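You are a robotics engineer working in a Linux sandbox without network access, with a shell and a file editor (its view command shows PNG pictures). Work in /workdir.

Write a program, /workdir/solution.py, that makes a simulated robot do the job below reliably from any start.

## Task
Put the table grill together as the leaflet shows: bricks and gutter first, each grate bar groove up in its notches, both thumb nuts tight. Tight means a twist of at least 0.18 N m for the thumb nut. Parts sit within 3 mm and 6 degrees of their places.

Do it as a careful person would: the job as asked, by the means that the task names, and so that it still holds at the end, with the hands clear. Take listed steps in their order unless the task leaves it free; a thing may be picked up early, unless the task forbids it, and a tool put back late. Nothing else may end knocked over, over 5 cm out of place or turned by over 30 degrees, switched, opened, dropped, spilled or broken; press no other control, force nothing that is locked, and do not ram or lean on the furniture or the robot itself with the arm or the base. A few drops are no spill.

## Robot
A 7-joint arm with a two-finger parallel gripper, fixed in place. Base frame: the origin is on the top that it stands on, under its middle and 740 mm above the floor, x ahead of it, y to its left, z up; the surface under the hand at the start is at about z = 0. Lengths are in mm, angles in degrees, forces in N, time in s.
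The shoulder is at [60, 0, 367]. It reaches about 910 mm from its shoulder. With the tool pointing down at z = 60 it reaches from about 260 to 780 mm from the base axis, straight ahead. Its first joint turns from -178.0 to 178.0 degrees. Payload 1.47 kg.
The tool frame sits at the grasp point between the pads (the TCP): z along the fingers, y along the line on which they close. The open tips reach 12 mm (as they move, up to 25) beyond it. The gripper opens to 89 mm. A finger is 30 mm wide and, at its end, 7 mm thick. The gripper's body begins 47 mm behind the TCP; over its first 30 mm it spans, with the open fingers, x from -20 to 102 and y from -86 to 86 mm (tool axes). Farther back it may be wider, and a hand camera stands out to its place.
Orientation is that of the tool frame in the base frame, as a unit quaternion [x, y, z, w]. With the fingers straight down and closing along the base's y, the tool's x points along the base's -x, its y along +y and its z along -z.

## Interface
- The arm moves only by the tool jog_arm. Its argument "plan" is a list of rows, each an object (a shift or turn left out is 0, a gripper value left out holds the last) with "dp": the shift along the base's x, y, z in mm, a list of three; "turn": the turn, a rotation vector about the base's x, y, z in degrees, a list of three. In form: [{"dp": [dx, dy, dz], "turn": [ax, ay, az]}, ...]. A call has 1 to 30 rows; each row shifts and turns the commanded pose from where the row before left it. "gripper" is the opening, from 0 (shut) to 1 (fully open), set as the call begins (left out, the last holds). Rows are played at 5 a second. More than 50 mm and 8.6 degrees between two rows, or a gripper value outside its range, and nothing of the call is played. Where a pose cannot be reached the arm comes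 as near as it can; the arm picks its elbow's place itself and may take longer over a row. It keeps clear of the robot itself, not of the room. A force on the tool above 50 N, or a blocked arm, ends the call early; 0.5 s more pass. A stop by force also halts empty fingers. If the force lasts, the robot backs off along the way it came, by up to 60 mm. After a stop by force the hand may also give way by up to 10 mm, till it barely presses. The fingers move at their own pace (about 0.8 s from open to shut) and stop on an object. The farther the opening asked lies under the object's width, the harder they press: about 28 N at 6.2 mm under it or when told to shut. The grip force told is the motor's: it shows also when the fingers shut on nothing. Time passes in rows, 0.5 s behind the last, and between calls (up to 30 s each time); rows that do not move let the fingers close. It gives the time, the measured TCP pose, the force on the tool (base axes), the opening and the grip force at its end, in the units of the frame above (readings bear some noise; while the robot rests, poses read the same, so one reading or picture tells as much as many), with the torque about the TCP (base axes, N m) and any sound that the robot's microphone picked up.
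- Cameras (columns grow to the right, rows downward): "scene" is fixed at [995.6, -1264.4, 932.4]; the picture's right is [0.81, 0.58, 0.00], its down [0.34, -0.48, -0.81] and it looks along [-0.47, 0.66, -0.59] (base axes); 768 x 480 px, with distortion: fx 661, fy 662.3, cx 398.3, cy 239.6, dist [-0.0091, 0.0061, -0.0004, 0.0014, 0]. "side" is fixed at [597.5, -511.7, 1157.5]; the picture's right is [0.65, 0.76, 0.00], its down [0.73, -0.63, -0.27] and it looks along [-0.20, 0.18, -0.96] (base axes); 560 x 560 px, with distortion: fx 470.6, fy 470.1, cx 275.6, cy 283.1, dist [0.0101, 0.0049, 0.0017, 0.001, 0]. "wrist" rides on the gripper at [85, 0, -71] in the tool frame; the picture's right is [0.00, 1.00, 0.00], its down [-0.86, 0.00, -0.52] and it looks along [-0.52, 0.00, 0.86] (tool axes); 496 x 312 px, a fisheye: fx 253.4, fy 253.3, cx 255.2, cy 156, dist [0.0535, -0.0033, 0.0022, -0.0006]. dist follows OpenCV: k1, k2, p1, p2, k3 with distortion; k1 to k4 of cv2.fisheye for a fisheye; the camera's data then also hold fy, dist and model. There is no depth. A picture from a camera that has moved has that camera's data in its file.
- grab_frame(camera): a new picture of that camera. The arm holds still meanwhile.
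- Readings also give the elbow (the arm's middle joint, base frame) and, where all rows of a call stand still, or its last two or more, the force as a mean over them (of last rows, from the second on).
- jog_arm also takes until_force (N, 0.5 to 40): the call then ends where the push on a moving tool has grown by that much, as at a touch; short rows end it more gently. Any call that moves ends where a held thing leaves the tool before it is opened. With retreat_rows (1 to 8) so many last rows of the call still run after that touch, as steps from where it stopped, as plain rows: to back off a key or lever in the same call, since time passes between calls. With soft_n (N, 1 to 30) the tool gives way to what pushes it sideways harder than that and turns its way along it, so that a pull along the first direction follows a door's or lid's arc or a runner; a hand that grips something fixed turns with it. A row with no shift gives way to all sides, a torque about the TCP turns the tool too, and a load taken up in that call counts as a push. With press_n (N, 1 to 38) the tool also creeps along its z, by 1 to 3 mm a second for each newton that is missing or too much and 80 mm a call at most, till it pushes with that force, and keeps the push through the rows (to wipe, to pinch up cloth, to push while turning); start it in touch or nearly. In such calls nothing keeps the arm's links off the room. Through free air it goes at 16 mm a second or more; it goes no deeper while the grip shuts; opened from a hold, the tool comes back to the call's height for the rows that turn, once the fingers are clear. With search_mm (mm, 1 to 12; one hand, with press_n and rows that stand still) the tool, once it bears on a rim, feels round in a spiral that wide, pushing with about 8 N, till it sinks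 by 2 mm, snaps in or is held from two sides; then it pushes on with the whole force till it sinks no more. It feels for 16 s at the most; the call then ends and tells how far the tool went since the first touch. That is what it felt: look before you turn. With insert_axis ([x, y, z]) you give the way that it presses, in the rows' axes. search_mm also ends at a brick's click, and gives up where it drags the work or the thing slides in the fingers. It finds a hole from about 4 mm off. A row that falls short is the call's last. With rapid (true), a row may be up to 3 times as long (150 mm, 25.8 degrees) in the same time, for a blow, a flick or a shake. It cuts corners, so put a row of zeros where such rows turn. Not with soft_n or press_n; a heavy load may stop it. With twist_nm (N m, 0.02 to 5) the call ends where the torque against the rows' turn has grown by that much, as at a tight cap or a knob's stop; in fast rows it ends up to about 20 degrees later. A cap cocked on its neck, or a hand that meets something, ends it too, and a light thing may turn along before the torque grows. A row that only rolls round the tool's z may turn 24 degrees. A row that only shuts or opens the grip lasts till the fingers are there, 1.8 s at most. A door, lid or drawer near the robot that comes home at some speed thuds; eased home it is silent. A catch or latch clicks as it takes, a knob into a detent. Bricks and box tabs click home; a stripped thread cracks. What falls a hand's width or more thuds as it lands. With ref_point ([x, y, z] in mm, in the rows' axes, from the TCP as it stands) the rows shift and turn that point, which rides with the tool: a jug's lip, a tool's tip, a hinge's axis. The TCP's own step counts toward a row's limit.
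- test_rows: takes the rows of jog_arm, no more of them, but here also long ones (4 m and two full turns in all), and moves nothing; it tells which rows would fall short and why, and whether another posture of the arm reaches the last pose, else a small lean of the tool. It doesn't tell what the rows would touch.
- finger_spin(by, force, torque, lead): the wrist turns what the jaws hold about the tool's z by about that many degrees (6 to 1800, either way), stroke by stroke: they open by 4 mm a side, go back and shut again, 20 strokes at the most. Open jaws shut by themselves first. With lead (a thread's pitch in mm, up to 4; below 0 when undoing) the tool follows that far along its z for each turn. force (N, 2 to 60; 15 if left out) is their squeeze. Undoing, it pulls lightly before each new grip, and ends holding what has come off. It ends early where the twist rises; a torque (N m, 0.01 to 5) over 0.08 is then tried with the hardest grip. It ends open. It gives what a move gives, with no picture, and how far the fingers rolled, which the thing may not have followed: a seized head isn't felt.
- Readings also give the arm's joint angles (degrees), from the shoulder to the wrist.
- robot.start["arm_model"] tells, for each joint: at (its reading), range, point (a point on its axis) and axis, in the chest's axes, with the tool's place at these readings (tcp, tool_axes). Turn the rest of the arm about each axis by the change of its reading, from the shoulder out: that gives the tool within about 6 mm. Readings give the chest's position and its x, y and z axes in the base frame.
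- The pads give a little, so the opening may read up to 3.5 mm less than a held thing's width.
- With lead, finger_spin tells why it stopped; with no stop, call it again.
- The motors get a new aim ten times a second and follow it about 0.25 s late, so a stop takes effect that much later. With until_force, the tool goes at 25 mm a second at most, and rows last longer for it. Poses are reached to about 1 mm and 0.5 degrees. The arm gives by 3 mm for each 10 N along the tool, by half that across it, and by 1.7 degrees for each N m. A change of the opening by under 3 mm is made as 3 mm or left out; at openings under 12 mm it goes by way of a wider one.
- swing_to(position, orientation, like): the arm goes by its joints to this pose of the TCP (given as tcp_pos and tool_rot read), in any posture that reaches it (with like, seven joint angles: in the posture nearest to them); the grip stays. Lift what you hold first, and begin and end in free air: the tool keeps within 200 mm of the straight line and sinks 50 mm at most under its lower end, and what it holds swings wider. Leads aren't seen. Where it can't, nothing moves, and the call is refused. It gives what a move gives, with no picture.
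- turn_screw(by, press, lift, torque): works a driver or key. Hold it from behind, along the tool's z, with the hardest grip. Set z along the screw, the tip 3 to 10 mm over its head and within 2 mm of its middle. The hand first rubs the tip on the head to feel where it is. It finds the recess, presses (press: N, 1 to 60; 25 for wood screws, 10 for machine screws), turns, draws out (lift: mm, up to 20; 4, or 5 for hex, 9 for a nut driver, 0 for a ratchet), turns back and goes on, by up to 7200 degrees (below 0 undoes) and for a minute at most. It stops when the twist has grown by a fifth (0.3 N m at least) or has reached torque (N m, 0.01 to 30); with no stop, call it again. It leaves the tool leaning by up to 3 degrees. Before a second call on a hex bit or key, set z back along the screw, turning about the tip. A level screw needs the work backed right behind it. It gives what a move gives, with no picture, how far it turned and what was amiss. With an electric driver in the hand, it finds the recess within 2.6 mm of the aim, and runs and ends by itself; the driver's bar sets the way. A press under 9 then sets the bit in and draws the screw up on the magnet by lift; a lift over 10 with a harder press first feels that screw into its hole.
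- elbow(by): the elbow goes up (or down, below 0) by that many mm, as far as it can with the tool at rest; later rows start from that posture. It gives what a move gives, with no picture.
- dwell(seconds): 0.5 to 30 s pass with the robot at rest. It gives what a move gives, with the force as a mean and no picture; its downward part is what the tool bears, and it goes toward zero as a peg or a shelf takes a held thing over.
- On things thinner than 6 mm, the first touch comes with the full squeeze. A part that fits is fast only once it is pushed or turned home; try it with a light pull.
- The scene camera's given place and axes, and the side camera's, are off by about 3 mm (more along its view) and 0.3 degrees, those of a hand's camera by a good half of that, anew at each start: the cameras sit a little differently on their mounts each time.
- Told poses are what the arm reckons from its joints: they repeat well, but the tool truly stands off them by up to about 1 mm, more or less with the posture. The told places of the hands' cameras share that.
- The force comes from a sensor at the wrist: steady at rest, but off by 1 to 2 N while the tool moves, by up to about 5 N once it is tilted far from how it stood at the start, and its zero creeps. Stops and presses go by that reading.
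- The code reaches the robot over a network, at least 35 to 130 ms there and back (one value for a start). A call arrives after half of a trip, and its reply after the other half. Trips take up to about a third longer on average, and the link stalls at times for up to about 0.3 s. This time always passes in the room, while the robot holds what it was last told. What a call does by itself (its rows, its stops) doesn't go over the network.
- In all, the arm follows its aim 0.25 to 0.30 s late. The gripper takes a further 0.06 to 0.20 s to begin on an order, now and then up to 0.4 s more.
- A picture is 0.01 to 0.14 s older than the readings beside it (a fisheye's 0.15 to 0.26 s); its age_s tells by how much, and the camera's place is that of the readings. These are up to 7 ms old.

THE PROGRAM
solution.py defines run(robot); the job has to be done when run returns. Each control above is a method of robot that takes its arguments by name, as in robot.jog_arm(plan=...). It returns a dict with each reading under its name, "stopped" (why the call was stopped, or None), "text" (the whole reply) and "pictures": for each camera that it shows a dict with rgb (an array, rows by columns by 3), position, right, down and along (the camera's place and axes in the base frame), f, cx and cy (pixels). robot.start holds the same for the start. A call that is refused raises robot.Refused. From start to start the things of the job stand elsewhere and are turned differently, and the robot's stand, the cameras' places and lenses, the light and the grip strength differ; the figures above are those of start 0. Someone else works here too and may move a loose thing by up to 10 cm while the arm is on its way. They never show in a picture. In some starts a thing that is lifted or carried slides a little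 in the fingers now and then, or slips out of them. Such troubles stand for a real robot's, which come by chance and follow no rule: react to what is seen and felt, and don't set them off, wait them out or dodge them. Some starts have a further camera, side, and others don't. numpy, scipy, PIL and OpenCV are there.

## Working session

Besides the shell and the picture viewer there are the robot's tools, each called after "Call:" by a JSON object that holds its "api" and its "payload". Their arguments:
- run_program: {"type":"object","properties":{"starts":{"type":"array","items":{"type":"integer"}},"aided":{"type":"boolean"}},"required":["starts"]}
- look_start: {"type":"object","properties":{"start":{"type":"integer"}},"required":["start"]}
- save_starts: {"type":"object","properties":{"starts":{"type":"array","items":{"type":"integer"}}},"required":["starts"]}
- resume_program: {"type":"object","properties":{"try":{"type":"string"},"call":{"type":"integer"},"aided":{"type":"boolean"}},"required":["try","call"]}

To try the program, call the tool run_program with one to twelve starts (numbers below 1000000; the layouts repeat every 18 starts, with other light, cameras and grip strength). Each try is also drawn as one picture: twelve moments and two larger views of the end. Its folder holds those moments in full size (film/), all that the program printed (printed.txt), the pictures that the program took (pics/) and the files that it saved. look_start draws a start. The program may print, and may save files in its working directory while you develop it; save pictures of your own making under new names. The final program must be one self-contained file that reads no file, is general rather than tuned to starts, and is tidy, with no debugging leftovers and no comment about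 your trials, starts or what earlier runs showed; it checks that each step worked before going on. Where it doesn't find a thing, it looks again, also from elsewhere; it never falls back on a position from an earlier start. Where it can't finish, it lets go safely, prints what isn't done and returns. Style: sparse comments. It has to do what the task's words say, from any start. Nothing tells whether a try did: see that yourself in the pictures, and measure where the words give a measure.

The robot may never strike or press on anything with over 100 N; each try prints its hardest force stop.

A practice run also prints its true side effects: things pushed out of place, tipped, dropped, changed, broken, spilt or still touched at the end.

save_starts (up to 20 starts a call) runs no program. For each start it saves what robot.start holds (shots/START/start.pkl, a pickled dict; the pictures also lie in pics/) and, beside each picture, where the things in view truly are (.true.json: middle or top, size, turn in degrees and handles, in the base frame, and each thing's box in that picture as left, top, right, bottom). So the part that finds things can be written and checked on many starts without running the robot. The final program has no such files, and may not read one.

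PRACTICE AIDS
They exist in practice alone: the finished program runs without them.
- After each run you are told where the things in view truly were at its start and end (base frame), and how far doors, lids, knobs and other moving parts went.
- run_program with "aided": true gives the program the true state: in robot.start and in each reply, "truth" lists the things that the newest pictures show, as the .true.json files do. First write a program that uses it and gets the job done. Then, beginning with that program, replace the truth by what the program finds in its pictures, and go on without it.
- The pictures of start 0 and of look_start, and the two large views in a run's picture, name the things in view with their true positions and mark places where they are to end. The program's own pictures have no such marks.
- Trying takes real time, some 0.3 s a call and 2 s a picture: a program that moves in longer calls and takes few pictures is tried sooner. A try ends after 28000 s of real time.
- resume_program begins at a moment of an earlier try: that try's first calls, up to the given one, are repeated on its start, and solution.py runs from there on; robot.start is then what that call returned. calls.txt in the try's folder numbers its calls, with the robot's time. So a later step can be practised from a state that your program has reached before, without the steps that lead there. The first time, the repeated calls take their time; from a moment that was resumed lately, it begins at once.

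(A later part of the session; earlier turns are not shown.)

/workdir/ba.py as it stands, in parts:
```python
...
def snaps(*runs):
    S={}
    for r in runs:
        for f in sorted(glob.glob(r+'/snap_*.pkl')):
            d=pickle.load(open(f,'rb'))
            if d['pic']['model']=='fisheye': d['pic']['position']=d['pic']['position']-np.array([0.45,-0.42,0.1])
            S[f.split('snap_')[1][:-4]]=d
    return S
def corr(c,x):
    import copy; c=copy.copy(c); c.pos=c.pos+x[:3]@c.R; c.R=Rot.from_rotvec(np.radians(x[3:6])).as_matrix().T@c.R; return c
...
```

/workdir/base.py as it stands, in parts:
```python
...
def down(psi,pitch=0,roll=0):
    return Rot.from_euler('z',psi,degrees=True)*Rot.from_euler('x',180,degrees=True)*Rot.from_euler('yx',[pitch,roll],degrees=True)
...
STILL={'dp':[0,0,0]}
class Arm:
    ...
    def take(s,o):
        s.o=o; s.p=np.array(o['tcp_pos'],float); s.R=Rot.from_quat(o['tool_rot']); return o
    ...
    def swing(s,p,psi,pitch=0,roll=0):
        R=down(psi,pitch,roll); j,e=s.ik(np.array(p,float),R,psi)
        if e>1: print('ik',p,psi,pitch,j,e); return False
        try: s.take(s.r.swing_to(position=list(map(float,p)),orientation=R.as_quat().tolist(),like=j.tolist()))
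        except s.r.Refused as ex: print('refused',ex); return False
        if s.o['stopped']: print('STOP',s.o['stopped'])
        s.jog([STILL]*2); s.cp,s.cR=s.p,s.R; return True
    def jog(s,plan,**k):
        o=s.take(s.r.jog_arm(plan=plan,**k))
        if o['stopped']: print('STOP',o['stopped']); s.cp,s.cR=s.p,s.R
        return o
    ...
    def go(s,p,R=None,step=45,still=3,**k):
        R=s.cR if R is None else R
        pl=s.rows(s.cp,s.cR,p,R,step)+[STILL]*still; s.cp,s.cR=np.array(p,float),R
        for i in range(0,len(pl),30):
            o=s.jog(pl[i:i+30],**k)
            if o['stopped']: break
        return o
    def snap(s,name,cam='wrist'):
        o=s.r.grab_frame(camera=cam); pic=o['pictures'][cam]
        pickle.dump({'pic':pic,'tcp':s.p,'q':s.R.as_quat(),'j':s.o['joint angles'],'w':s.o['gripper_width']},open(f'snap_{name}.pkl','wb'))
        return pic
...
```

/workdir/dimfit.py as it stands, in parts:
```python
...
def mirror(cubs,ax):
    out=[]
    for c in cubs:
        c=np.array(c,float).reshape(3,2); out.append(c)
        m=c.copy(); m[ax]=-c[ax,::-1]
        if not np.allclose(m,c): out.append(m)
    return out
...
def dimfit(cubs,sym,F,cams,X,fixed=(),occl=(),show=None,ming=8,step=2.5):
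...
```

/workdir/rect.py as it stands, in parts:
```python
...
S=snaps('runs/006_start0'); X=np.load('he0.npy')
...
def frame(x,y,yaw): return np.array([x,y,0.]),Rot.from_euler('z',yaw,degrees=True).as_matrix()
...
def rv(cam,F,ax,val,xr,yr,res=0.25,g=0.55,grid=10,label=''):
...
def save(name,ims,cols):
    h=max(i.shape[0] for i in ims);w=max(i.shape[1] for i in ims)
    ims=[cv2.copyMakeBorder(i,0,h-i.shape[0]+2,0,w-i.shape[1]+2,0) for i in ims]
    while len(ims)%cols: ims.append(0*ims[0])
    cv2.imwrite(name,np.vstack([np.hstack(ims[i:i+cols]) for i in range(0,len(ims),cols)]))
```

View /workdir/v/b.png

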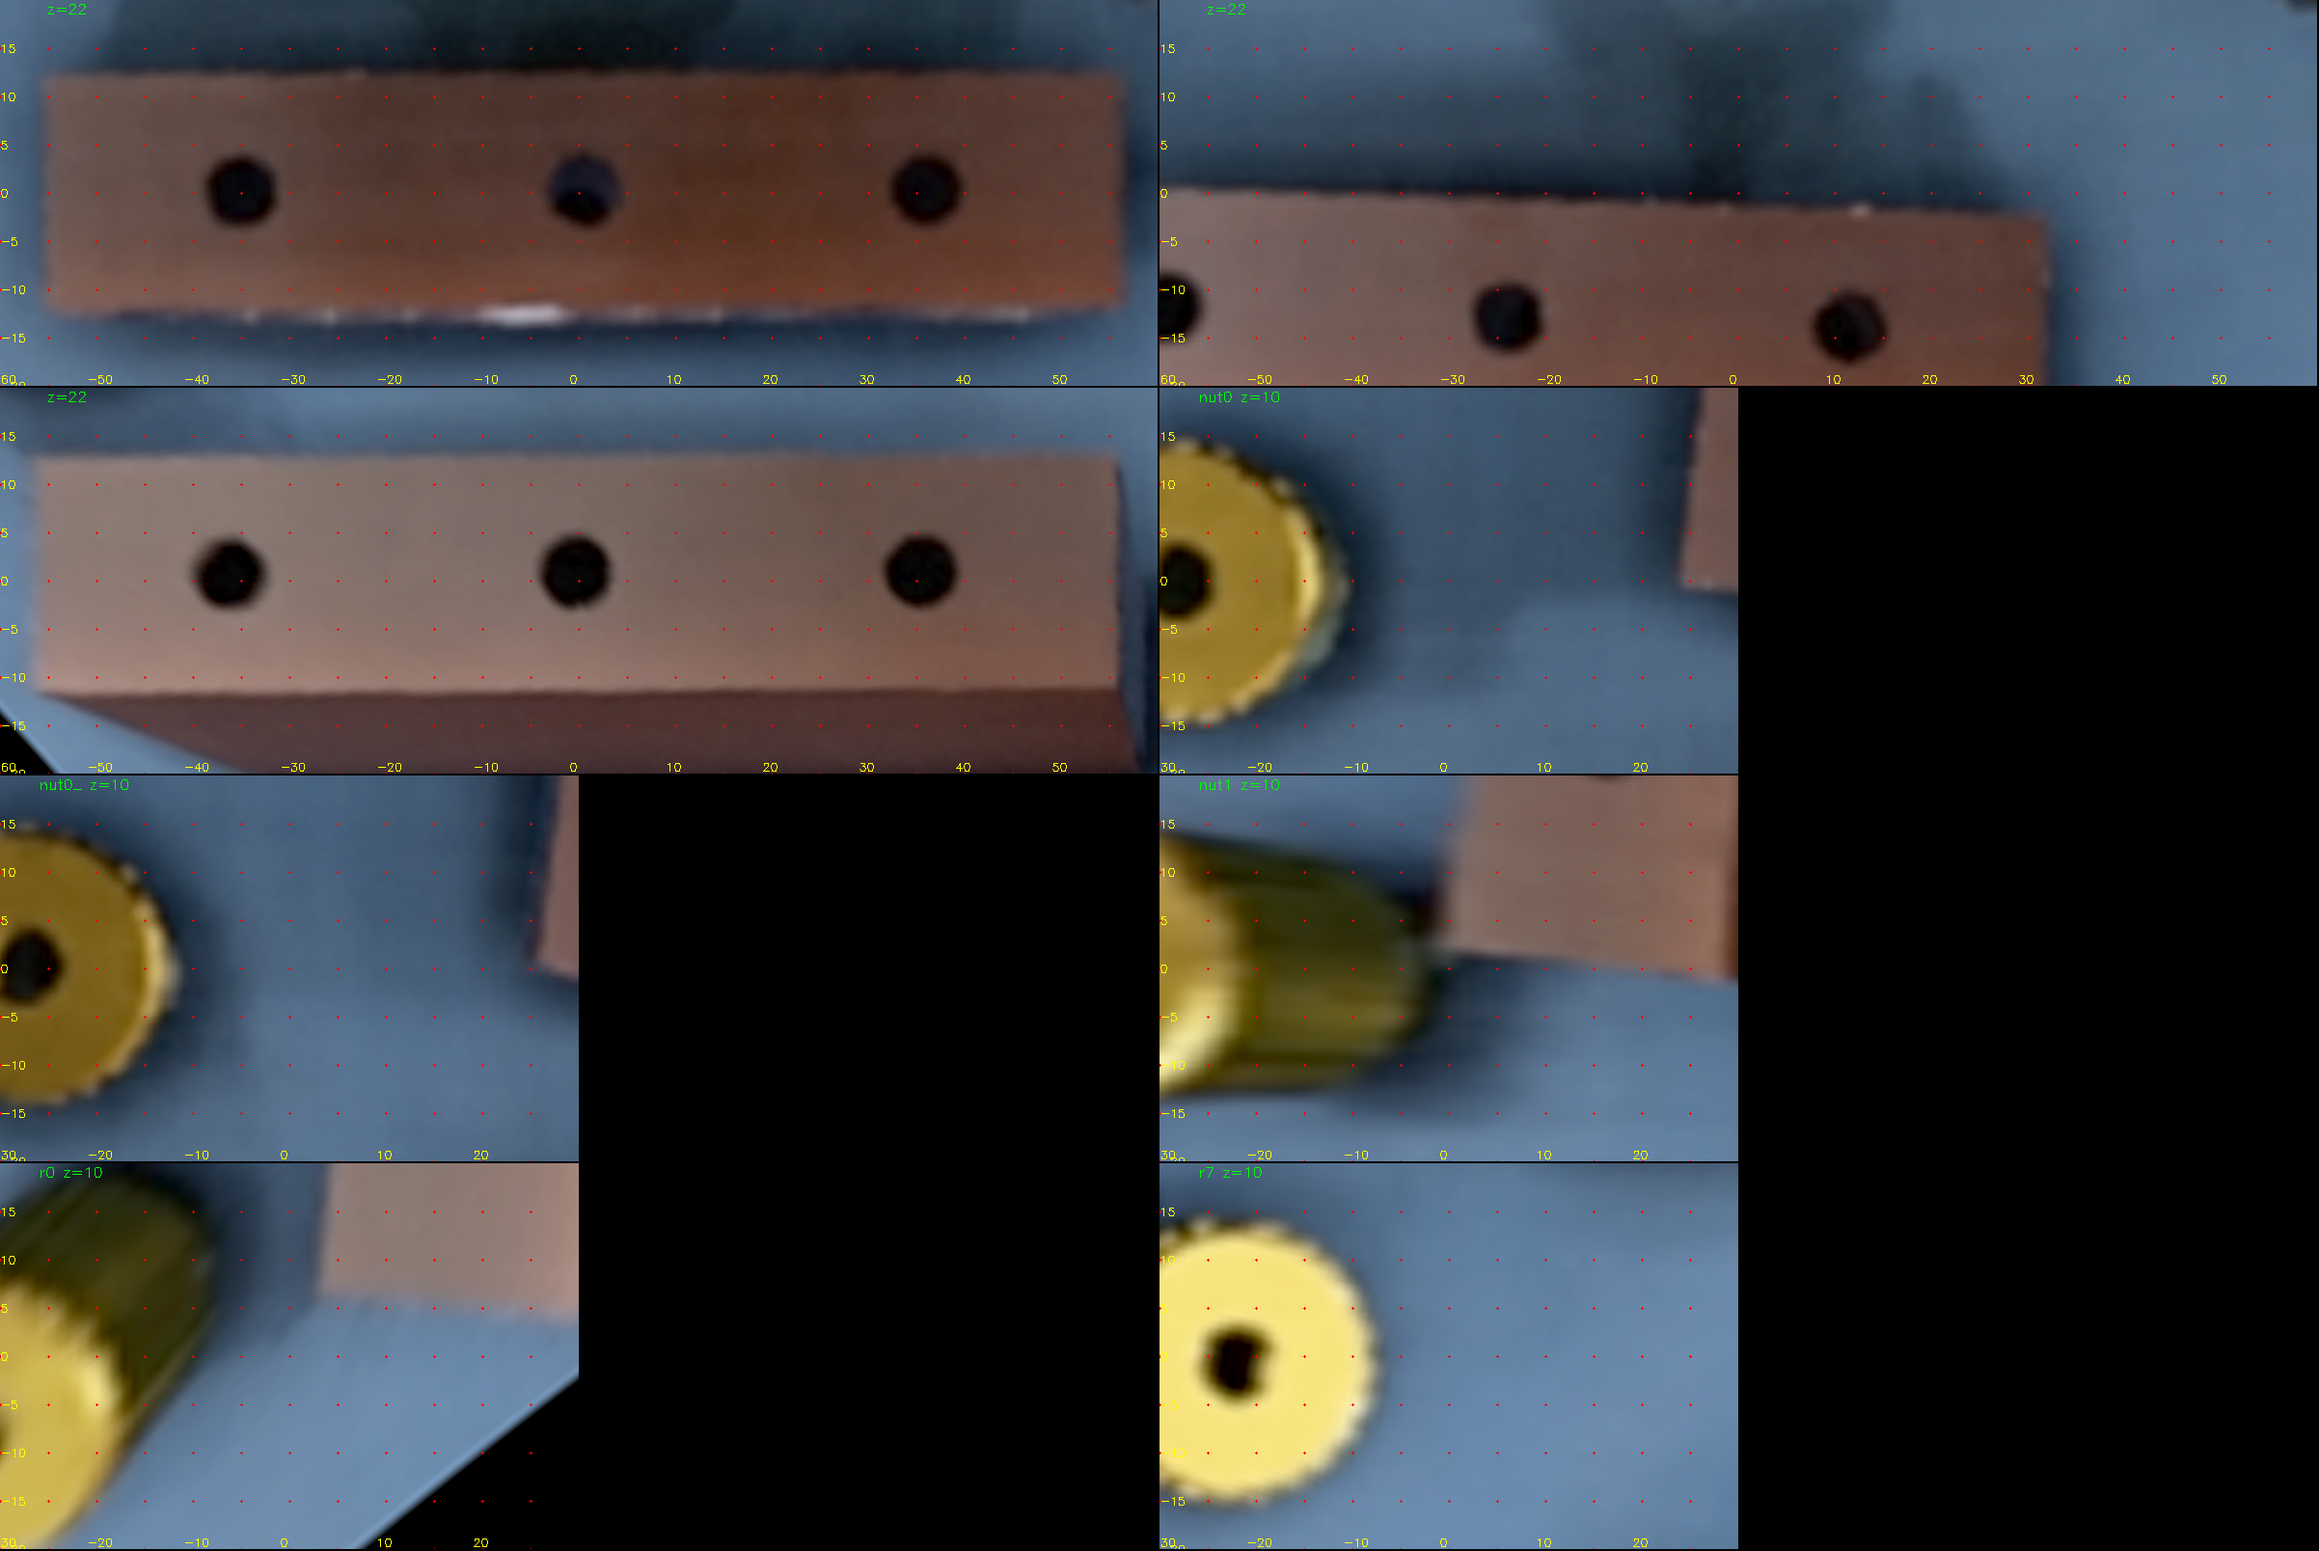

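```bash
cd /workdir && cat > t.py <<'E'
from dimfit import *
from rect import S,X,frame,rv,save,C
S3=snaps('runs/003_start0','runs/002_start0'); A={**{k:Cam(d['pic']) for k,d in S.items()},**{k+'_':Cam(d['pic']) for k,d in S3.items()}}
C={k:corr(c,X) for k,c in A.items()}
F=frame(438.7,-168,0)
save('v/b.png',[rv(C[k],F,'z',z,(-25,30),(-20,20),0.12,0.7,5,k) for k,z in(('nut0',18),('nut0_',18),('nut1',18),('r0',18),('r7',18),('nut1',0),('r0',0),('nut1_',0))],4)
print('gutter')
x,cs=dimfit(mirror([(-120,120,-13,13,0,2),(-120,120,11,13,2,22),(-120,120,-13,-11,2,22),(118,120,-11,11,2,22)],0),[0,1],frame(235,107,3),[A[k] for k in('r0_','r1_','r2_','r3_','r4_','rack0_')],X,fixed=[(2,0)],occl=[(-40,200,-110,-70,0,94)])
print('shield')
x,cs=dimfit(mirror([(-110,110,-1,1,6,88),(-110,110,-4,4,88,94)],0),[0,1],frame(320,32,-4),[A[k] for k in('r0_','r1_','r2_','r3_','r4_','rack0_','r0','r6','r7','r6_','rack1_')],X,fixed=[(2,6)],show=[0,2,3,6])
E
python3 t.py
```

```text
gutterTraceback (most recent call last):
  File "/workdir/t.py", line 8, in <module>
    x,cs=dimfit(mirror([(-120,120,-13,13,0,2),(-120,120,11,13,2,22),(-120,120,-13,-11,2,22),(118,120,-11,11,2,22)],0),[0,1],frame(235,107,3),[A[k] for k in('r0_','r1_','r2_','r3_','r4_','rack0_')],X,fixed=[(2,0)],occl=[(-40,200,-110,-70,0,94)])
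         ~~~~~~^^^^^^^^^^^^^^^^^^^^^^^^^^^^^^^^^^^^^^^^^^^^^^^^^^^^^^^^^^^^^^^^^^^^^^^^^^^^^^^^^^^^^^^^^^^^^^^^^^^^^^^^^^^^^^^^^^^^^^^^^^^^^^^^^^^^^^^^^^^^^^^^^^^^^^^^^^^^^^^^^^^^^^^^^^^^^^^^^^^^^^^^^^^^^^^^^^^^^^^^^^^^^^^^^^^^^^^^^^^^^^^^^^^^^
  File "/workdir/dimfit.py", line 63, in dimfit
    ok=(uv>4).all(1)&(uv<[491,307]).all(1)&~hidden(P0,(c.pos-o)@R,list(cubs)+list(occl))&(tl*np.linalg.norm(W-c.pos,axis=1)>45)
                                            ~~~~~~^^^^^^^^^^^^^^^^^^^^^^^^^^^^^^^^^^^^^^
  File "/workdir/dimfit.py", line 30, in hidden
    t=(np.array(cubs)[None]+np.array([.05,-.05])-P[:,None,:,None])/d[:,None,:,None]
       ~~~~~~~~^^^^^^
ValueError: setting an array element with a sequence. The requested array has an inhomogeneous shape after 1 dimensions. The detected shape was (6,) + inhomogeneous part.
```

View /workdir/v/b.png

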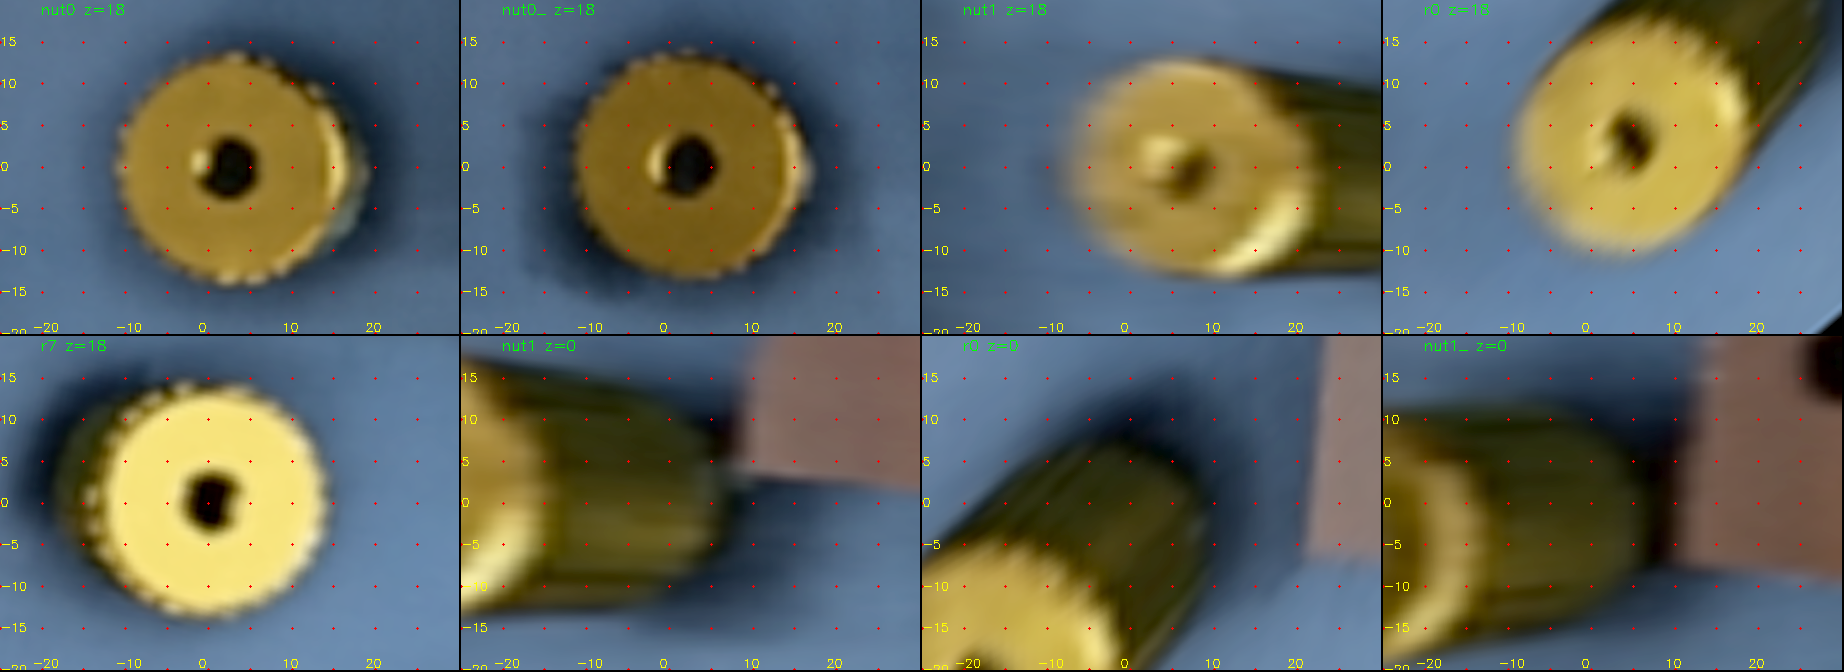

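View /workdir/v/a.png

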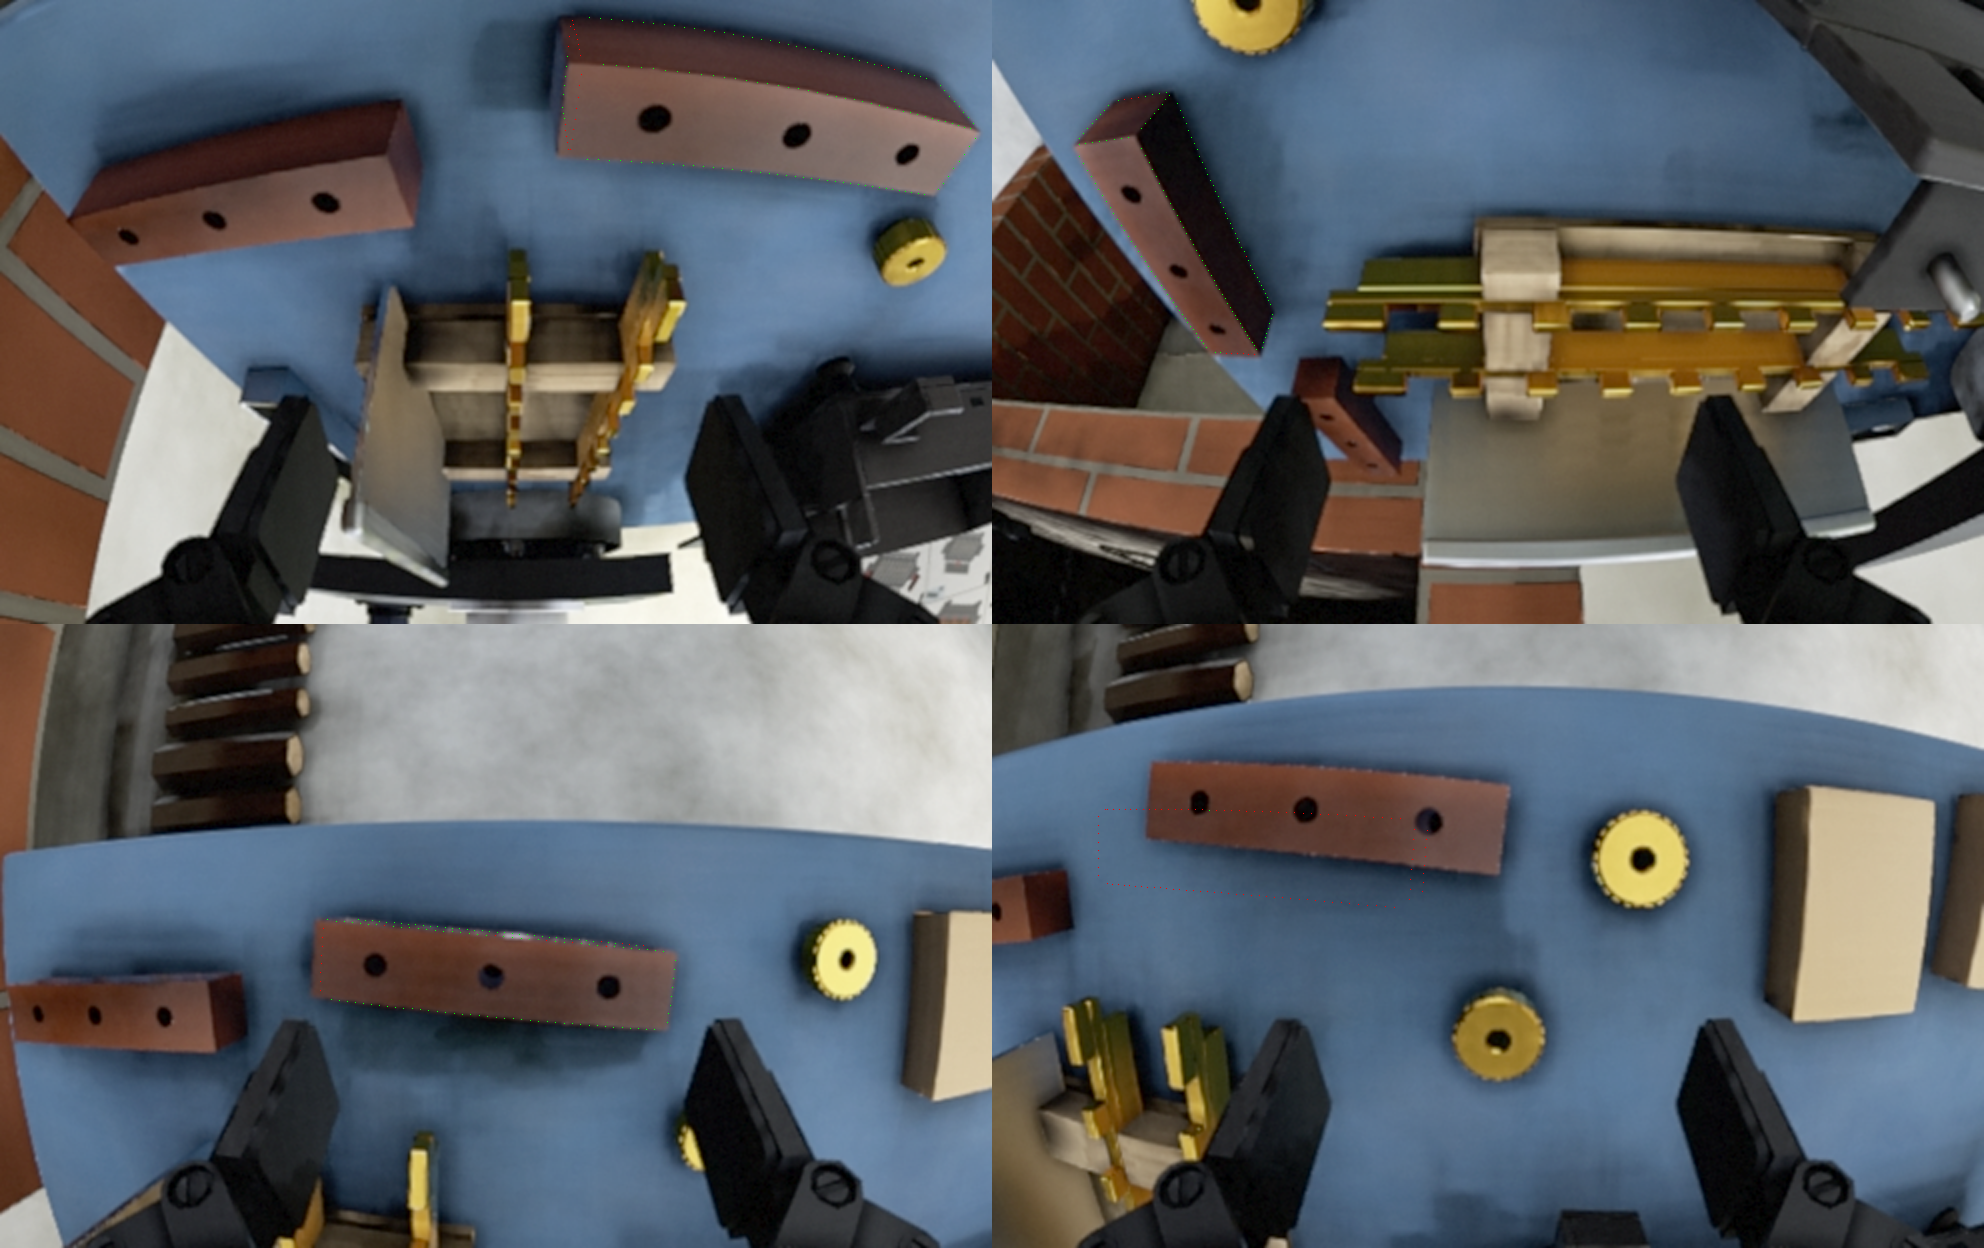

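```bash
cd /workdir && cp base.py solution.py && cat >> solution.py <<'E'
def run(robot):
    a=Arm(robot)
    c=robot.start['pictures']['side']; pos=np.array(c['position']); r,d,al=[np.array(c[k]) for k in('right','down','along')]
    print(robot.start.keys())
    a.go([420,-330,500])
    P=pos+al*360+d*50
    def sw(p,x):
        R=Rot.from_matrix(np.array([x,np.cross(d,x),d]).T)
        try: a.take(robot.swing_to(position=list(map(float,p)),orientation=R.as_quat().tolist()))
        except robot.Refused as e: print(e); return
        print('swing',a.p-p,(a.R*R.inv()).as_rotvec(degrees=True),a.o['joint angles'])
        a.take(robot.dwell(seconds=0.5)); print('dwell',a.p-p,(a.R*R.inv()).as_rotvec(degrees=True))
        a.jog([STILL]*2); print('still',a.p-p,(a.R*R.inv()).as_rotvec(degrees=True)); a.cp,a.cR=a.p,a.R
    sw(P,al)
    for w in (88.8,60,30,14,0):
        o=a.jog([STILL]*5,gripper=w/88.8); print(w,o['gripper_width']); a.snap(f'f{int(w)}','side'); a.snap(f'w{int(w)}')
    sw(P,r); a.snap('s0','side')
    sw(P+d*90,r); a.snap('s1','side')
    sw(P+d*90,-al); a.snap('s2','side')
    print(a.o['text'])
    a.swing([420,-330,400],0)
    for k in range(6):
        p=np.array([420,-330,300.])+np.array([.3,.2,.1])*k; R=down(0.13*k)
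        a.take(robot.swing_to(position=list(map(float,p)),orientation=R.as_quat().tolist()))
        print('swing',a.p-p,(a.R*R.inv()).as_rotvec(degrees=True),a.o['t'])
        a.jog([STILL]*2); print('  still',a.p-p,(a.R*R.inv()).as_rotvec(degrees=True))
        a.jog([{'dp':[0,0,-10]}]+[STILL]*2); print('  down',a.p-p,(a.R*R.inv()).as_rotvec(degrees=True))
E
```

```text
(no output)
```

Call:
{"api": "run_program", "payload": {"starts": [0]}}

```text
start 0: the program ran to its end; ended at 45 s after 47 calls; force stops 0; side effects: none; picture: runs/007_start0/film.png
truly, at the start (base frame, mm): grill firebox middle [273.0, -298.0, 58.0], turned 85.0 degrees; firebrick middle [457.0, -461.0, 11.0], turned -177.0 degrees; firebrick middle [488.0, -374.0, 11.0], turned 174.0 degrees; firebrick middle [483.0, -288.0, 11.0], turned -179.0 degrees; fat gutter middle [235.0, 107.0, 11.0], turned -177.0 degrees; notched rail middle [314.0, -58.0, 20.0], turned 176.0 degrees; notched rail middle [317.0, -13.0, 20.0], turned 176.0 degrees; wind shield middle [320.0, 32.0, 50.0], turned 176.0 degrees; grate bar middle [483.0, -606.0, 18.0], turned -175.0 degrees; grate bar middle [447.0, -610.0, 18.0], turned -175.0 degrees; grate bar middle [412.0, -613.0, 18.0], turned -175.0 degrees; grate bar middle [376.0, -616.0, 18.0], turned -175.0 degrees; grate bar middle [340.0, -620.0, 18.0], turned -175.0 degrees; grate bar middle [304.0, -623.0, 18.0], turned -175.0 degrees; grate bar middle [268.0, -626.0, 18.0], turned -175.0 degrees; grate bar middle [232.0, -630.0, 18.0], turned -175.0 degrees
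truly, at the end (base frame, mm): grill firebox middle [273.0, -298.0, 58.0], turned 85.0 degrees; firebrick middle [457.0, -461.0, 11.0], turned -177.0 degrees; firebrick middle [488.0, -374.0, 11.0], turned 174.0 degrees; firebrick middle [483.0, -288.0, 11.0], turned -179.0 degrees; fat gutter middle [235.0, 107.0, 11.0], turned -177.0 degrees; notched rail middle [314.0, -58.0, 20.0], turned 176.0 degrees; notched rail middle [317.0, -13.0, 20.0], turned 176.0 degrees; wind shield middle [320.0, 32.0, 50.0], turned 176.0 degrees; grate bar middle [483.0, -606.0, 18.0], turned -175.0 degrees; grate bar middle [447.0, -610.0, 18.0], turned -175.0 degrees; grate bar middle [412.0, -613.0, 18.0], turned -175.0 degrees; grate bar middle [376.0, -616.0, 18.0], turned -175.0 degrees; grate bar middle [340.0, -620.0, 18.0], turned -175.0 degrees; grate bar middle [304.0, -623.0, 18.0], turned -175.0 degrees; grate bar middle [268.0, -626.0, 18.0], turned -175.0 degrees; grate bar middle [232.0, -630.0, 18.0], turned -175.0 degrees
dict_keys(['stopped', 'text', 't', 'tcp_pos', 'tool_rot', 'ft_force', 'wrist_torque', 'gripper_width', 'gripper_force', 'joint angles', 'elbow', 'chest position', 'chest axes', 'pictures', 'arm_model'])
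swing [-0.14 -0.01 -0.87] [0.23 0.13 0.14] [-7.0, 18.8, -51.4, 62.2, 36.6, 33.4, 158.6]
dwell [-0.54 -0.11 -0.47] [0.09 0.01 0.06]
still [-0.54 -0.01 -0.37] [0.09 0.01 0.06]
88.8 88.8
60 60.1
30 30.0
14 14.1
0 0.0
swing [-0.04 -0.41 -0.37] [ 0.07  0.03 -0.05] [-52.5, 13.4, 10.4, 64.0, 1.8, 28.5, -94.3]
dwell [0.06 0.09 0.23] [ 0.1  -0.05  0.01]
still [0.06 0.09 0.13] [ 0.1  -0.05  0.01]
it found no way there; nothing moved
it found no way there; nothing moved
t: 23.7
tcp_pos: [560.5, -479.6, 797.5]
tool_rot: [0.725, 0.331, 0.252, 0.549]
ft_force: [-0.4, 0.1, -0.3]
mean force: [-0.42, 0.06, -0.22]
wrist_torque: [-0.01, -0.03, 0.05]
gripper_width: 0.0
gripper_force: 22.9
joint angles: [-52.5, 13.4, 10.4, 64.0, 1.8, 28.5, -94.3]
elbow: [139.0, -88.1, 640.2]
joints allow a turn about the tool's z of: [280.0, -90.0]
chest position: [-0.1, 0.2, 367.1]
chest axes: [[1.0, 0.0, 0.0], [0.0, 1.0, 0.0], [0.0, 0.0, 1.0]]
swing [ 0.2 -0.1  0.4] [-0.23  0.11  0.11] 28.0
  still [0.1 0.  0.2] [-0.23  0.11  0.11]
  down [ -0.1  -0.3 -10.4] [-0.23  0.11 -0.  ]
swing [ 0.  -0.3  0.1] [-0.23  0.11 -0.02] 31.1
  still [-0.2 -0.2 -0.3] [-0.23  0.11 -0.02]
  down [-0.4  0.5 -9.5] [-0.23  0.11 -0.02]
swing [0.7 0.  0.4] [-0.23 -0.   -0.15] 34.2
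  still [ 0.4  0.  -0.1] [-0.23  0.11 -0.15]
  down [ -0.4  -0.1 -10. ] [-0.23  0.11 -0.26]
swing [ 0.5  0.  -0.2] [-0.12  0.23  0.07] 37.1
  still [ 0.4 -0.1 -0.4] [-0.12  0.23  0.07]
  down [ 0.2  0.5 -9.7] [-0.12  0.23  0.07]
swing [ 0.  -0.6 -0.2] [-0.12  0.23 -0.06] 40.2
  still [ 0.  -0.5 -0.6] [-0.12  0.23 -0.06]
  down [  0.    0.4 -10. ] [-0.12  0.23 -0.06]
swing [ 0.1  0.3 -0.3] [-0.12  0.23 -0.08] 43.1
  still [-0.4  0.2 -0.3] [-0.12  0.23 -0.19]
  down [ -0.1   0.  -10.1] [-0.12  0.23 -0.19]
```

```bash
cd /workdir && ls runs; for r in runs/004* runs/005*; do echo $r; sed -n '/^def run/,$p' $r/solution.py; head -c 7000 $r/printed.txt; done
```

```text
002_start0
003_start0
004_start0
005_start0
005_start3
006_start0
007_start0
runs/004_start0
def run(robot):
    a=Arm(robot)
    def show(tag,p=None,R=None):
        o=a.o
        print(tag,'t',o['t'],a.p if p is None else a.p-p,'' if R is None else (a.R*R.inv()).as_rotvec(degrees=True),'F',o['ft_force'],'w',o['gripper_width'],o['gripper_force'],o['joint angles'],o['elbow'])
    a.yaw(-5,[350,-350,330])
    for p,psi in (([400,-200,200],-5),([300,-330,200],-95),([420,-500,150],-95)):
        p=np.array(p,float);R=down(psi)
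        a.go(p,R)
        for i in range(3): a.take(robot.dwell(seconds=0.5)); show('dwell',p,R)
        for i in range(3):
            a.jog(a.rows(a.p,a.R,p,R)); show('corr',p,R)
            a.take(robot.dwell(seconds=0.5)); show('dwell',p,R)
        for i in range(4):
            a.jog([{'dp':[0.3,0,0]}]); show('step',p,R)
        a.jog([{'dp':[0,0,0]}]); show('zero',p,R)
        for i in range(4):
            a.jog([{'dp':[-0.3,0,0]}]); show('step-',p,R)
        for i in range(3):
            a.jog([{'turn':[0,0,0.2]}]); show('turn',p,R)
        a.take(robot.elbow(by=100)); show('elbow',p,R); print(a.o['text'][:200])
    for g in (0.5,0.3,0.27,0.2,0.15,0.1,0.0,0.2):
        a.jog([{'dp':[0,0,0]}],gripper=g); show(f'grip {g}')
    print(a.o['text'])
    a.go([420,-500,250])
    a.take(robot.swing_to(position=[350,-100,250],orientation=down(0).as_quat().tolist(),like=[-19,-20,0,150,0,50,-19])); show('swing',np.array([350,-100,250]),down(0)); print(a.o['text'])
    for i in range(2): a.take(robot.dwell(seconds=0.5)); show('dwell',np.array([350,-100,250]),down(0))
    o=robot.test_rows(plan=[{'dp':[200,-600,-150]}]); print(o)
    o=robot.grab_frame(camera='wrist'); print(o['text'],o.keys())
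go [ 364.  -308.6  352.8] -> [ 363.4 -308.6  352.1] rot err [-0.09 -0.24 -0.07] F [-0.2, -0.2, 0.0] j [-36.1, -7.8, -8.9, 121.1, -1.4, 66.8, 48.0] t 2.8
go [ 350. -350.  330.] -> [ 350.4 -350.8  330.9] rot err [-0.23  0.01 -0.19] F [-0.6, -0.1, -0.1] j [-33.9, -2.7, -16.3, 119.3, -0.7, 63.5, -45.0] t 5.6
go [ 400. -200.  200.] -> [ 399.4 -201.   199.6] rot err [ 0.11 -0.    0.5 ] F [0.0, 0.0, 0.0] j [-24.4, -2.3, -6.2, 142.9, -0.6, 39.3, -24.6] t 8.0
dwell t 9.1 [-0.6 -0.8 -0.4] [-0.23  0.01 -0.5 ] F [-0.1, 0.0, -0.1] w 88.8 0.1 [-24.4, -2.3, -6.2, 142.9, -0.6, 39.3, -24.6] [95.0, -21.8, 662.0]
dwell t 10.1 [-0.6 -0.8 -0.4] [-0.23  0.01 -0.5 ] F [-0.2, 0.1, -0.2] w 88.8 0.1 [-24.4, -2.3, -6.2, 142.9, -0.6, 39.3, -24.6] [95.0, -21.8, 662.0]
dwell t 11.1 [-0.6 -0.8 -0.4] [-0.23  0.01 -0.5 ] F [0.0, 0.0, -0.2] w 88.8 0.0 [-24.4, -2.3, -6.2, 142.9, -0.6, 39.3, -24.6] [95.0, -21.8, 662.0]
corr t 12.7 [ 0.6  1.3 -0.7] [-0.23  0.01 -0.04] F [-0.1, 0.0, 0.0] w 88.8 0.1 [-24.2, -2.3, -6.0, 142.9, -0.6, 39.3, -24.7] [95.0, -21.8, 662.0]
dwell t 13.8 [ 0.6  1.1 -0.5] [-0.23  0.01 -0.04] F [0.1, -0.1, 0.1] w 88.8 0.0 [-24.2, -2.3, -6.0, 142.9, -0.6, 39.3, -24.7] [95.0, -21.8, 662.0]
corr t 14.6 [ 0.2 -0.3  0.2] [ 0.57 -0.02 -0.04] F [0.0, -0.1, -0.1] w 88.8 0.1 [-24.4, -2.2, -6.3, 142.5, 0.4, 39.9, -26.0] [95.0, -21.8, 662.0]
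dwell t 15.6 [ 0.3 -0.2  0.2] [ 0.57 -0.02 -0.04] F [-0.3, 0.1, 0.1] w 88.8 0.1 [-24.4, -2.2, -6.3, 142.5, 0.4, 39.9, -26.0] [95.0, -21.8, 662.0]
corr t 16.4 [-0.3  0.4  0.5] [-0.23  0.01  0.53] F [0.0, -0.1, 0.0] w 88.8 0.1 [-24.3, -2.4, -6.1, 142.9, -0.6, 39.5, -25.4] [93.7, -20.9, 662.0]
dwell t 17.4 [-0.3  0.3  0.5] [-0.23  0.01  0.53] F [-0.3, 0.0, 0.0] w 88.8 0.0 [-24.3, -2.4, -6.2, 142.9, -0.6, 39.5, -25.4] [93.7, -20.9, 662.0]
step t 18.2 [-0.3  0.3  0.5] [-0.23  0.01  0.53] F [-0.1, 0.0, 0.1] w 88.8 0.1 [-24.3, -2.4, -6.2, 142.9, -0.6, 39.5, -25.4] [93.7, -20.9, 662.0]
step t 19.0 [-0.3  0.3  0.5] [-0.23  0.01  0.53] F [0.1, -0.1, 0.2] w 88.8 0.1 [-24.3, -2.4, -6.2, 142.9, -0.6, 39.5, -25.4] [93.7, -20.9, 662.0]
step t 19.8 [-0.3  0.3  0.5] [-0.23  0.01  0.53] F [-0.2, 0.0, 0.1] w 88.8 0.1 [-24.3, -2.4, -6.2, 142.9, -0.6, 39.5, -25.4] [93.7, -20.9, 662.0]
step t 20.6 [1.2 0.  0.5] [-0.23  0.01  0.53] F [-0.2, 0.1, -0.1] w 88.8 0.1 [-24.2, -2.2, -6.1, 142.6, -0.6, 39.5, -25.4] [95.0, -22.1, 662.1]
zero t 21.4 [1.1 0.  0.5] [-0.23  0.01  0.53] F [-0.1, 0.2, 0.0] w 88.8 0.1 [-24.2, -2.2, -6.1, 142.6, -0.6, 39.5, -25.4] [95.0, -22.1, 662.1]
step- t 22.2 [1.1 0.  0.5] [-0.23  0.01  0.53] F [-0.3, 0.1, -0.1] w 88.8 0.0 [-24.2, -2.2, -6.1, 142.6, -0.6, 39.5, -25.4] [95.0, -22.1, 662.1]
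step- t 23.0 [-0.5  0.1  0.2] [-0.23  0.01  0.53] F [0.0, 0.1, 0.1] w 88.8 0.1 [-24.3, -2.4, -6.2, 142.9, -0.6, 39.5, -25.4] [93.9, -21.2, 661.8]
step- t 23.8 [-0.4  0.2  0.2] [-0.23  0.01  0.53] F [-0.2, 0.1, -0.1] w 88.8 0.1 [-24.3, -2.4, -6.2, 142.9, -0.6, 39.5, -25.4] [93.9, -21.2, 661.8]
step- t 24.6 [-0.4  0.2  0.2] [-0.23  0.01  0.53] F [-0.2, 0.2, -0.1] w 88.8 0.0 [-24.3, -2.4, -6.2, 142.9, -0.6, 39.5, -25.4] [93.9, -21.2, 661.8]
turn t 25.4 [-0.4  0.2  0.2] [-0.23  0.01  0.53] F [-0.2, 0.1, -0.1] w 88.8 0.0 [-24.3, -2.4, -6.2, 142.9, -0.6, 39.5, -25.4] [93.9, -21.2, 661.8]
turn t 26.1 [-0.4  0.2  0.2] [-0.23  0.01  0.53] F [-0.3, 0.0, 0.0] w 88.8 0.1 [-24.3, -2.4, -6.2, 142.9, -0.6, 39.5, -25.4] [93.9, -21.2, 661.8]
turn t 26.9 [-0.4  0.2  0.2] [-0.23  0.01  0.99] F [-0.2, 0.2, 0.1] w 88.8 0.0 [-24.3, -2.4, -6.2, 142.9, -0.6, 39.5, -25.9] [94.1, -22.1, 661.9]
elbow t 27.8 [-0.4  0.2  0.1] [-0.23  0.01  0.99] F [-0.3, 0.0, 0.0] w 88.8 0.0 [-24.3, -2.4, -6.2, 142.9, -0.6, 39.5, -25.9] [94.1, -22.1, 661.9]
t: 27.8
tcp_pos: [399.6, -199.8, 200.1]
tool_rot: [0.999, -0.035, 0.0, 0.002]
ft_force: [-0.3, 0.0, 0.0]
wrist_torque: [0.02, -0.04, 0.0]
gripper_width: 88.8
gripper_force: 0.0
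joint angles: [-24.3, -
go [ 300. -330.  200.] -> [ 300.  -329.9  200.2] rot err [0.08 0.08 0.19] F [0.1, 0.0, 0.2] j [-36.9, -0.1, -17.1, 140.2, -0.1, 39.7, 41.2] t 30.8
dwell t 31.9 [-0.1  0.1  0. ] [-0.08 -0.08 -0.11] F [-0.1, 0.3, -0.2] w 88.8 0.0 [-36.9, 0.0, -17.1, 140.2, -0.1, 39.8, 41.3] [91.0, -42.0, 660.1]
dwell t 32.9 [-0.1  0.2  0. ] [-0.08 -0.08 -0.11] F [-0.2, 0.3, -0.1] w 88.8 0.0 [-36.9, -0.1, -17.1, 140.2, -0.1, 39.8, 41.3] [91.0, -42.0, 660.1]
dwell t 33.9 [-0.1  0.1  0. ] [-0.08 -0.08 -0.11] F [-0.1, 0.2, -0.1] w 88.8 0.0 [-36.9, -0.1, -17.1, 140.2, -0.1, 39.8, 41.3] [91.0, -42.0, 660.1]
corr t 34.7 [-0.1  0.2  0. ] [-0.08 -0.08 -0.11] F [-0.1, 0.2, -0.1] w 88.8 0.0 [-36.9, -0.1, -17.1, 140.2, -0.1, 39.8, 41.3] [91.0, -42.0, 660.1]
dwell t 35.8 [-0.1  0.1  0. ] [-0.08 -0.08 -0.11] F [0.0, 0.3, -0.1] w 88.8 0.1 [-36.9, -0.1, -17.1, 140.2, -0.1, 39.8, 41.3] [91.0, -42.0, 660.1]
corr t 36.5 [-0.1  0.2  0. ] [-0.08 -0.08 -0.11] F [-0.1, 0.2, -0.1] w 88.8 0.1 [-36.9, -0.1, -17.1, 140.2, -0.1, 39.8, 41.3] [91.0, -42.0, 660.1]
dwell t 37.6 [-0.1  0.2  0. ] [-0.08 -0.08 -0.11] F [0.1, 0.2, 0.0] w 88.8 0.0 [-36.9, -0.1, -17.1, 140.2, -0.1, 39.8, 41.3] [91.0, -42.0, 660.1]
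corr t 38.4 [-0.1  0.2  0. ] [0.34 0.31 0.38] F [0.1, 0.2, 0.1] w 88.8 0.0 [-36.9, 0.3, -17.1, 139.7, 0.0, 40.5, 40.6] [92.0, -42.9, 660.1]
dwell t 39.4 [-0.1  0.1  0. ] [0.34 0.31 0.38] F [-0.1, 0.1, -0.1] w 88.8 0.1 [-36.9, 0.3, -17.1, 139.7, 0.0, 40.5, 40.6] [92.0, -42.9, 660.1]
step t 40.2 [ 1.1 -0.2  0.2] [0.34 0.31 0.38] F [0.0, 0.1, 0.0] w 88.8 0.1 [-36.8, 0.4, -17.0, 139.5, 0.1, 40.5, 40.7] [93.1, -43.9, 659.9]
step t 41.0 [1.2 0.  0. ] [0.34 0.31 0.38] F [-0.1, 0.2, -0.1] w 88.8 0.1 [-36.8, 0.5, -17.0, 139.5, 0.1, 40.5, 40.7] [93.1, -43.9, 659.9]
step t 41.8 [1.2 0.  0.1] [0.34 0.31 0.38] F [-0.3, 0.1, -0.1] w 88.8 0.1 [-36.8, 0.4, -17.0, 139.5, 0.1, 40.5, 40.7] [93.1, -43.9, 659.9]
step t 42.6 [ 1.2 -0.1  0.1] [0.34 0.31 0.38] F [-0.3, 0.1, -0.1] w 88.8 0.1 [-36.8, 0.4, -17.0, 139.5, 0.1, 40.5, 40.7] [93.1, -43.9, 659.9]
zero t 43.4 [1.2 0.  0.1] [0.34 0.31 0.38] F [-0.1, 0.2, -0.1] w 88.8 0.1 [-36.8, 0.4, -17.0, 139.5, 0.1, 40.5, 40.7] [93.1, -43.9, 659.9]
step- t 44.2 [ 1.2 -0.1  0.1] [0.34 0.31 0.38] F [-0.1, 0.1, -0.2] w 88.8 0.0 [-36.8, 0.4, -17.0, 139.5, 0.1, 40.5, 40.7] [93.1, -43.9, 659.9]
step- t 45.0 [1.2 0.  0.1] [0.34 0.31 0.38] F [-0.1, 0.2, -0.1] w 88.8 0.1 [-36.8, 0.4, -17.0, 139.5, 0.1, 40.5, 40.7] [93.1, -43.9, 659.9]
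step- t 45.8 [ 1.2 -0.1  0.1] [0.34 0.31 0.38] F [-0.2, 0.1, 0.0] w 88.8 0.0 [-36.8, 0.4, -17.0, 139.5, 0.1, 40.5, 40.7] [93.1, -43.9, 659.9]
step- t 46.5 [-0.4  0.   0. ] [0.34 0.31 0.38] F [-0.3, 0.1, -0.2] w 88.8 0.0 [-36.9, 0.3, -17.1, 139.7, 0.0, 40.4, 40.6] [91.9, -42.9, 660.0]
turn t 47.3 [-0.2  0.   0.1] [0.34 0.31 0.38] F [0.0, 0.2, -0.2] w 88.8 0.0 [-36.9, 0.3, -17.1, 139.7, 0.0, 40.4, 40.6] [91.9, -42.9, 660.0]
turn t 48.1 [-0.2  0.   0.1] [0.34 0.31 0.38] F [-0.2, 0.1, -0.2] w 88.8 0.1 [-36.9, 0.3, -17.1, 139.7, 0.0, 40.4, 40.6] [91.9, -42.9, 660.0]
turn t 48.9 [-0.3  0.   0. ] [0.34 0.31 0.87] F [-0.1, 0.1, -0.2] w 88.8 0.0 [-36.9, 0.3, -17.1, 139.7, 0.0, 40.4, 4runs/005_start0
def run(robot):
    a=Arm(robot)
    a.yaw(-5,[350,-350,330])
    a.go([350,-300,200],down(-5))
    log=[]
    rng=np.random.default_rng(0)
    def do(dp,tn):
        a.jog([{'dp':list(map(float,dp)),'turn':list(map(float,tn))},{'dp':[0,0,0]}]); log.append([*dp,*tn,*a.p,*a.R.as_quat()])
    do([0,0,0],[0,0,0])
    for ax in range(3):
        for sg in (1,-1):
            for i in range(14): do(np.eye(3)[ax]*0.2*sg,[0,0,0])
    for i in range(30): do(rng.uniform(-3,3,3),[0,0,0])
    for ax in (2,0):
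        for sg in (1,-1):
            for i in range(10): do([0,0,0],np.eye(3)[ax]*0.1*sg)
    np.save('q.npy',np.array(log))
runs/005_start3
def run(robot):
    a=Arm(robot)
    a.yaw(-5,[350,-350,330])
    a.go([350,-300,200],down(-5))
    log=[]
    rng=np.random.default_rng(0)
    def do(dp,tn):
        a.jog([{'dp':list(map(float,dp)),'turn':list(map(float,tn))},{'dp':[0,0,0]}]); log.append([*dp,*tn,*a.p,*a.R.as_quat()])
    do([0,0,0],[0,0,0])
    for ax in range(3):
        for sg in (1,-1):
            for i in range(14): do(np.eye(3)[ax]*0.2*sg,[0,0,0])
    for i in range(30): do(rng.uniform(-3,3,3),[0,0,0])
    for ax in (2,0):
        for sg in (1,-1):
            for i in range(10): do([0,0,0],np.eye(3)[ax]*0.1*sg)
    np.save('q.npy',np.array(log))
```

```bash
cd /workdir && cat > t.py <<'E'
from rect import *
S=snaps('runs/007_start0')
ims=[]
for k in ('f88','f60','f30','f14','f0','s0'):
    d=S[k]; c=Cam(d['pic']); R=Rot.from_quat(d['q']).as_matrix()
    F=(d['tcp'],R)
    ims.append(rv(c,F,'u' if k[0]=='f' else 'v',0,(-110,110) if k[0]=='f' else (-80,140),(-190,35),0.33,0.5,10,k))
save('v/a.png',ims,3)
E
python3 t.py
```

```text
(no output)
```

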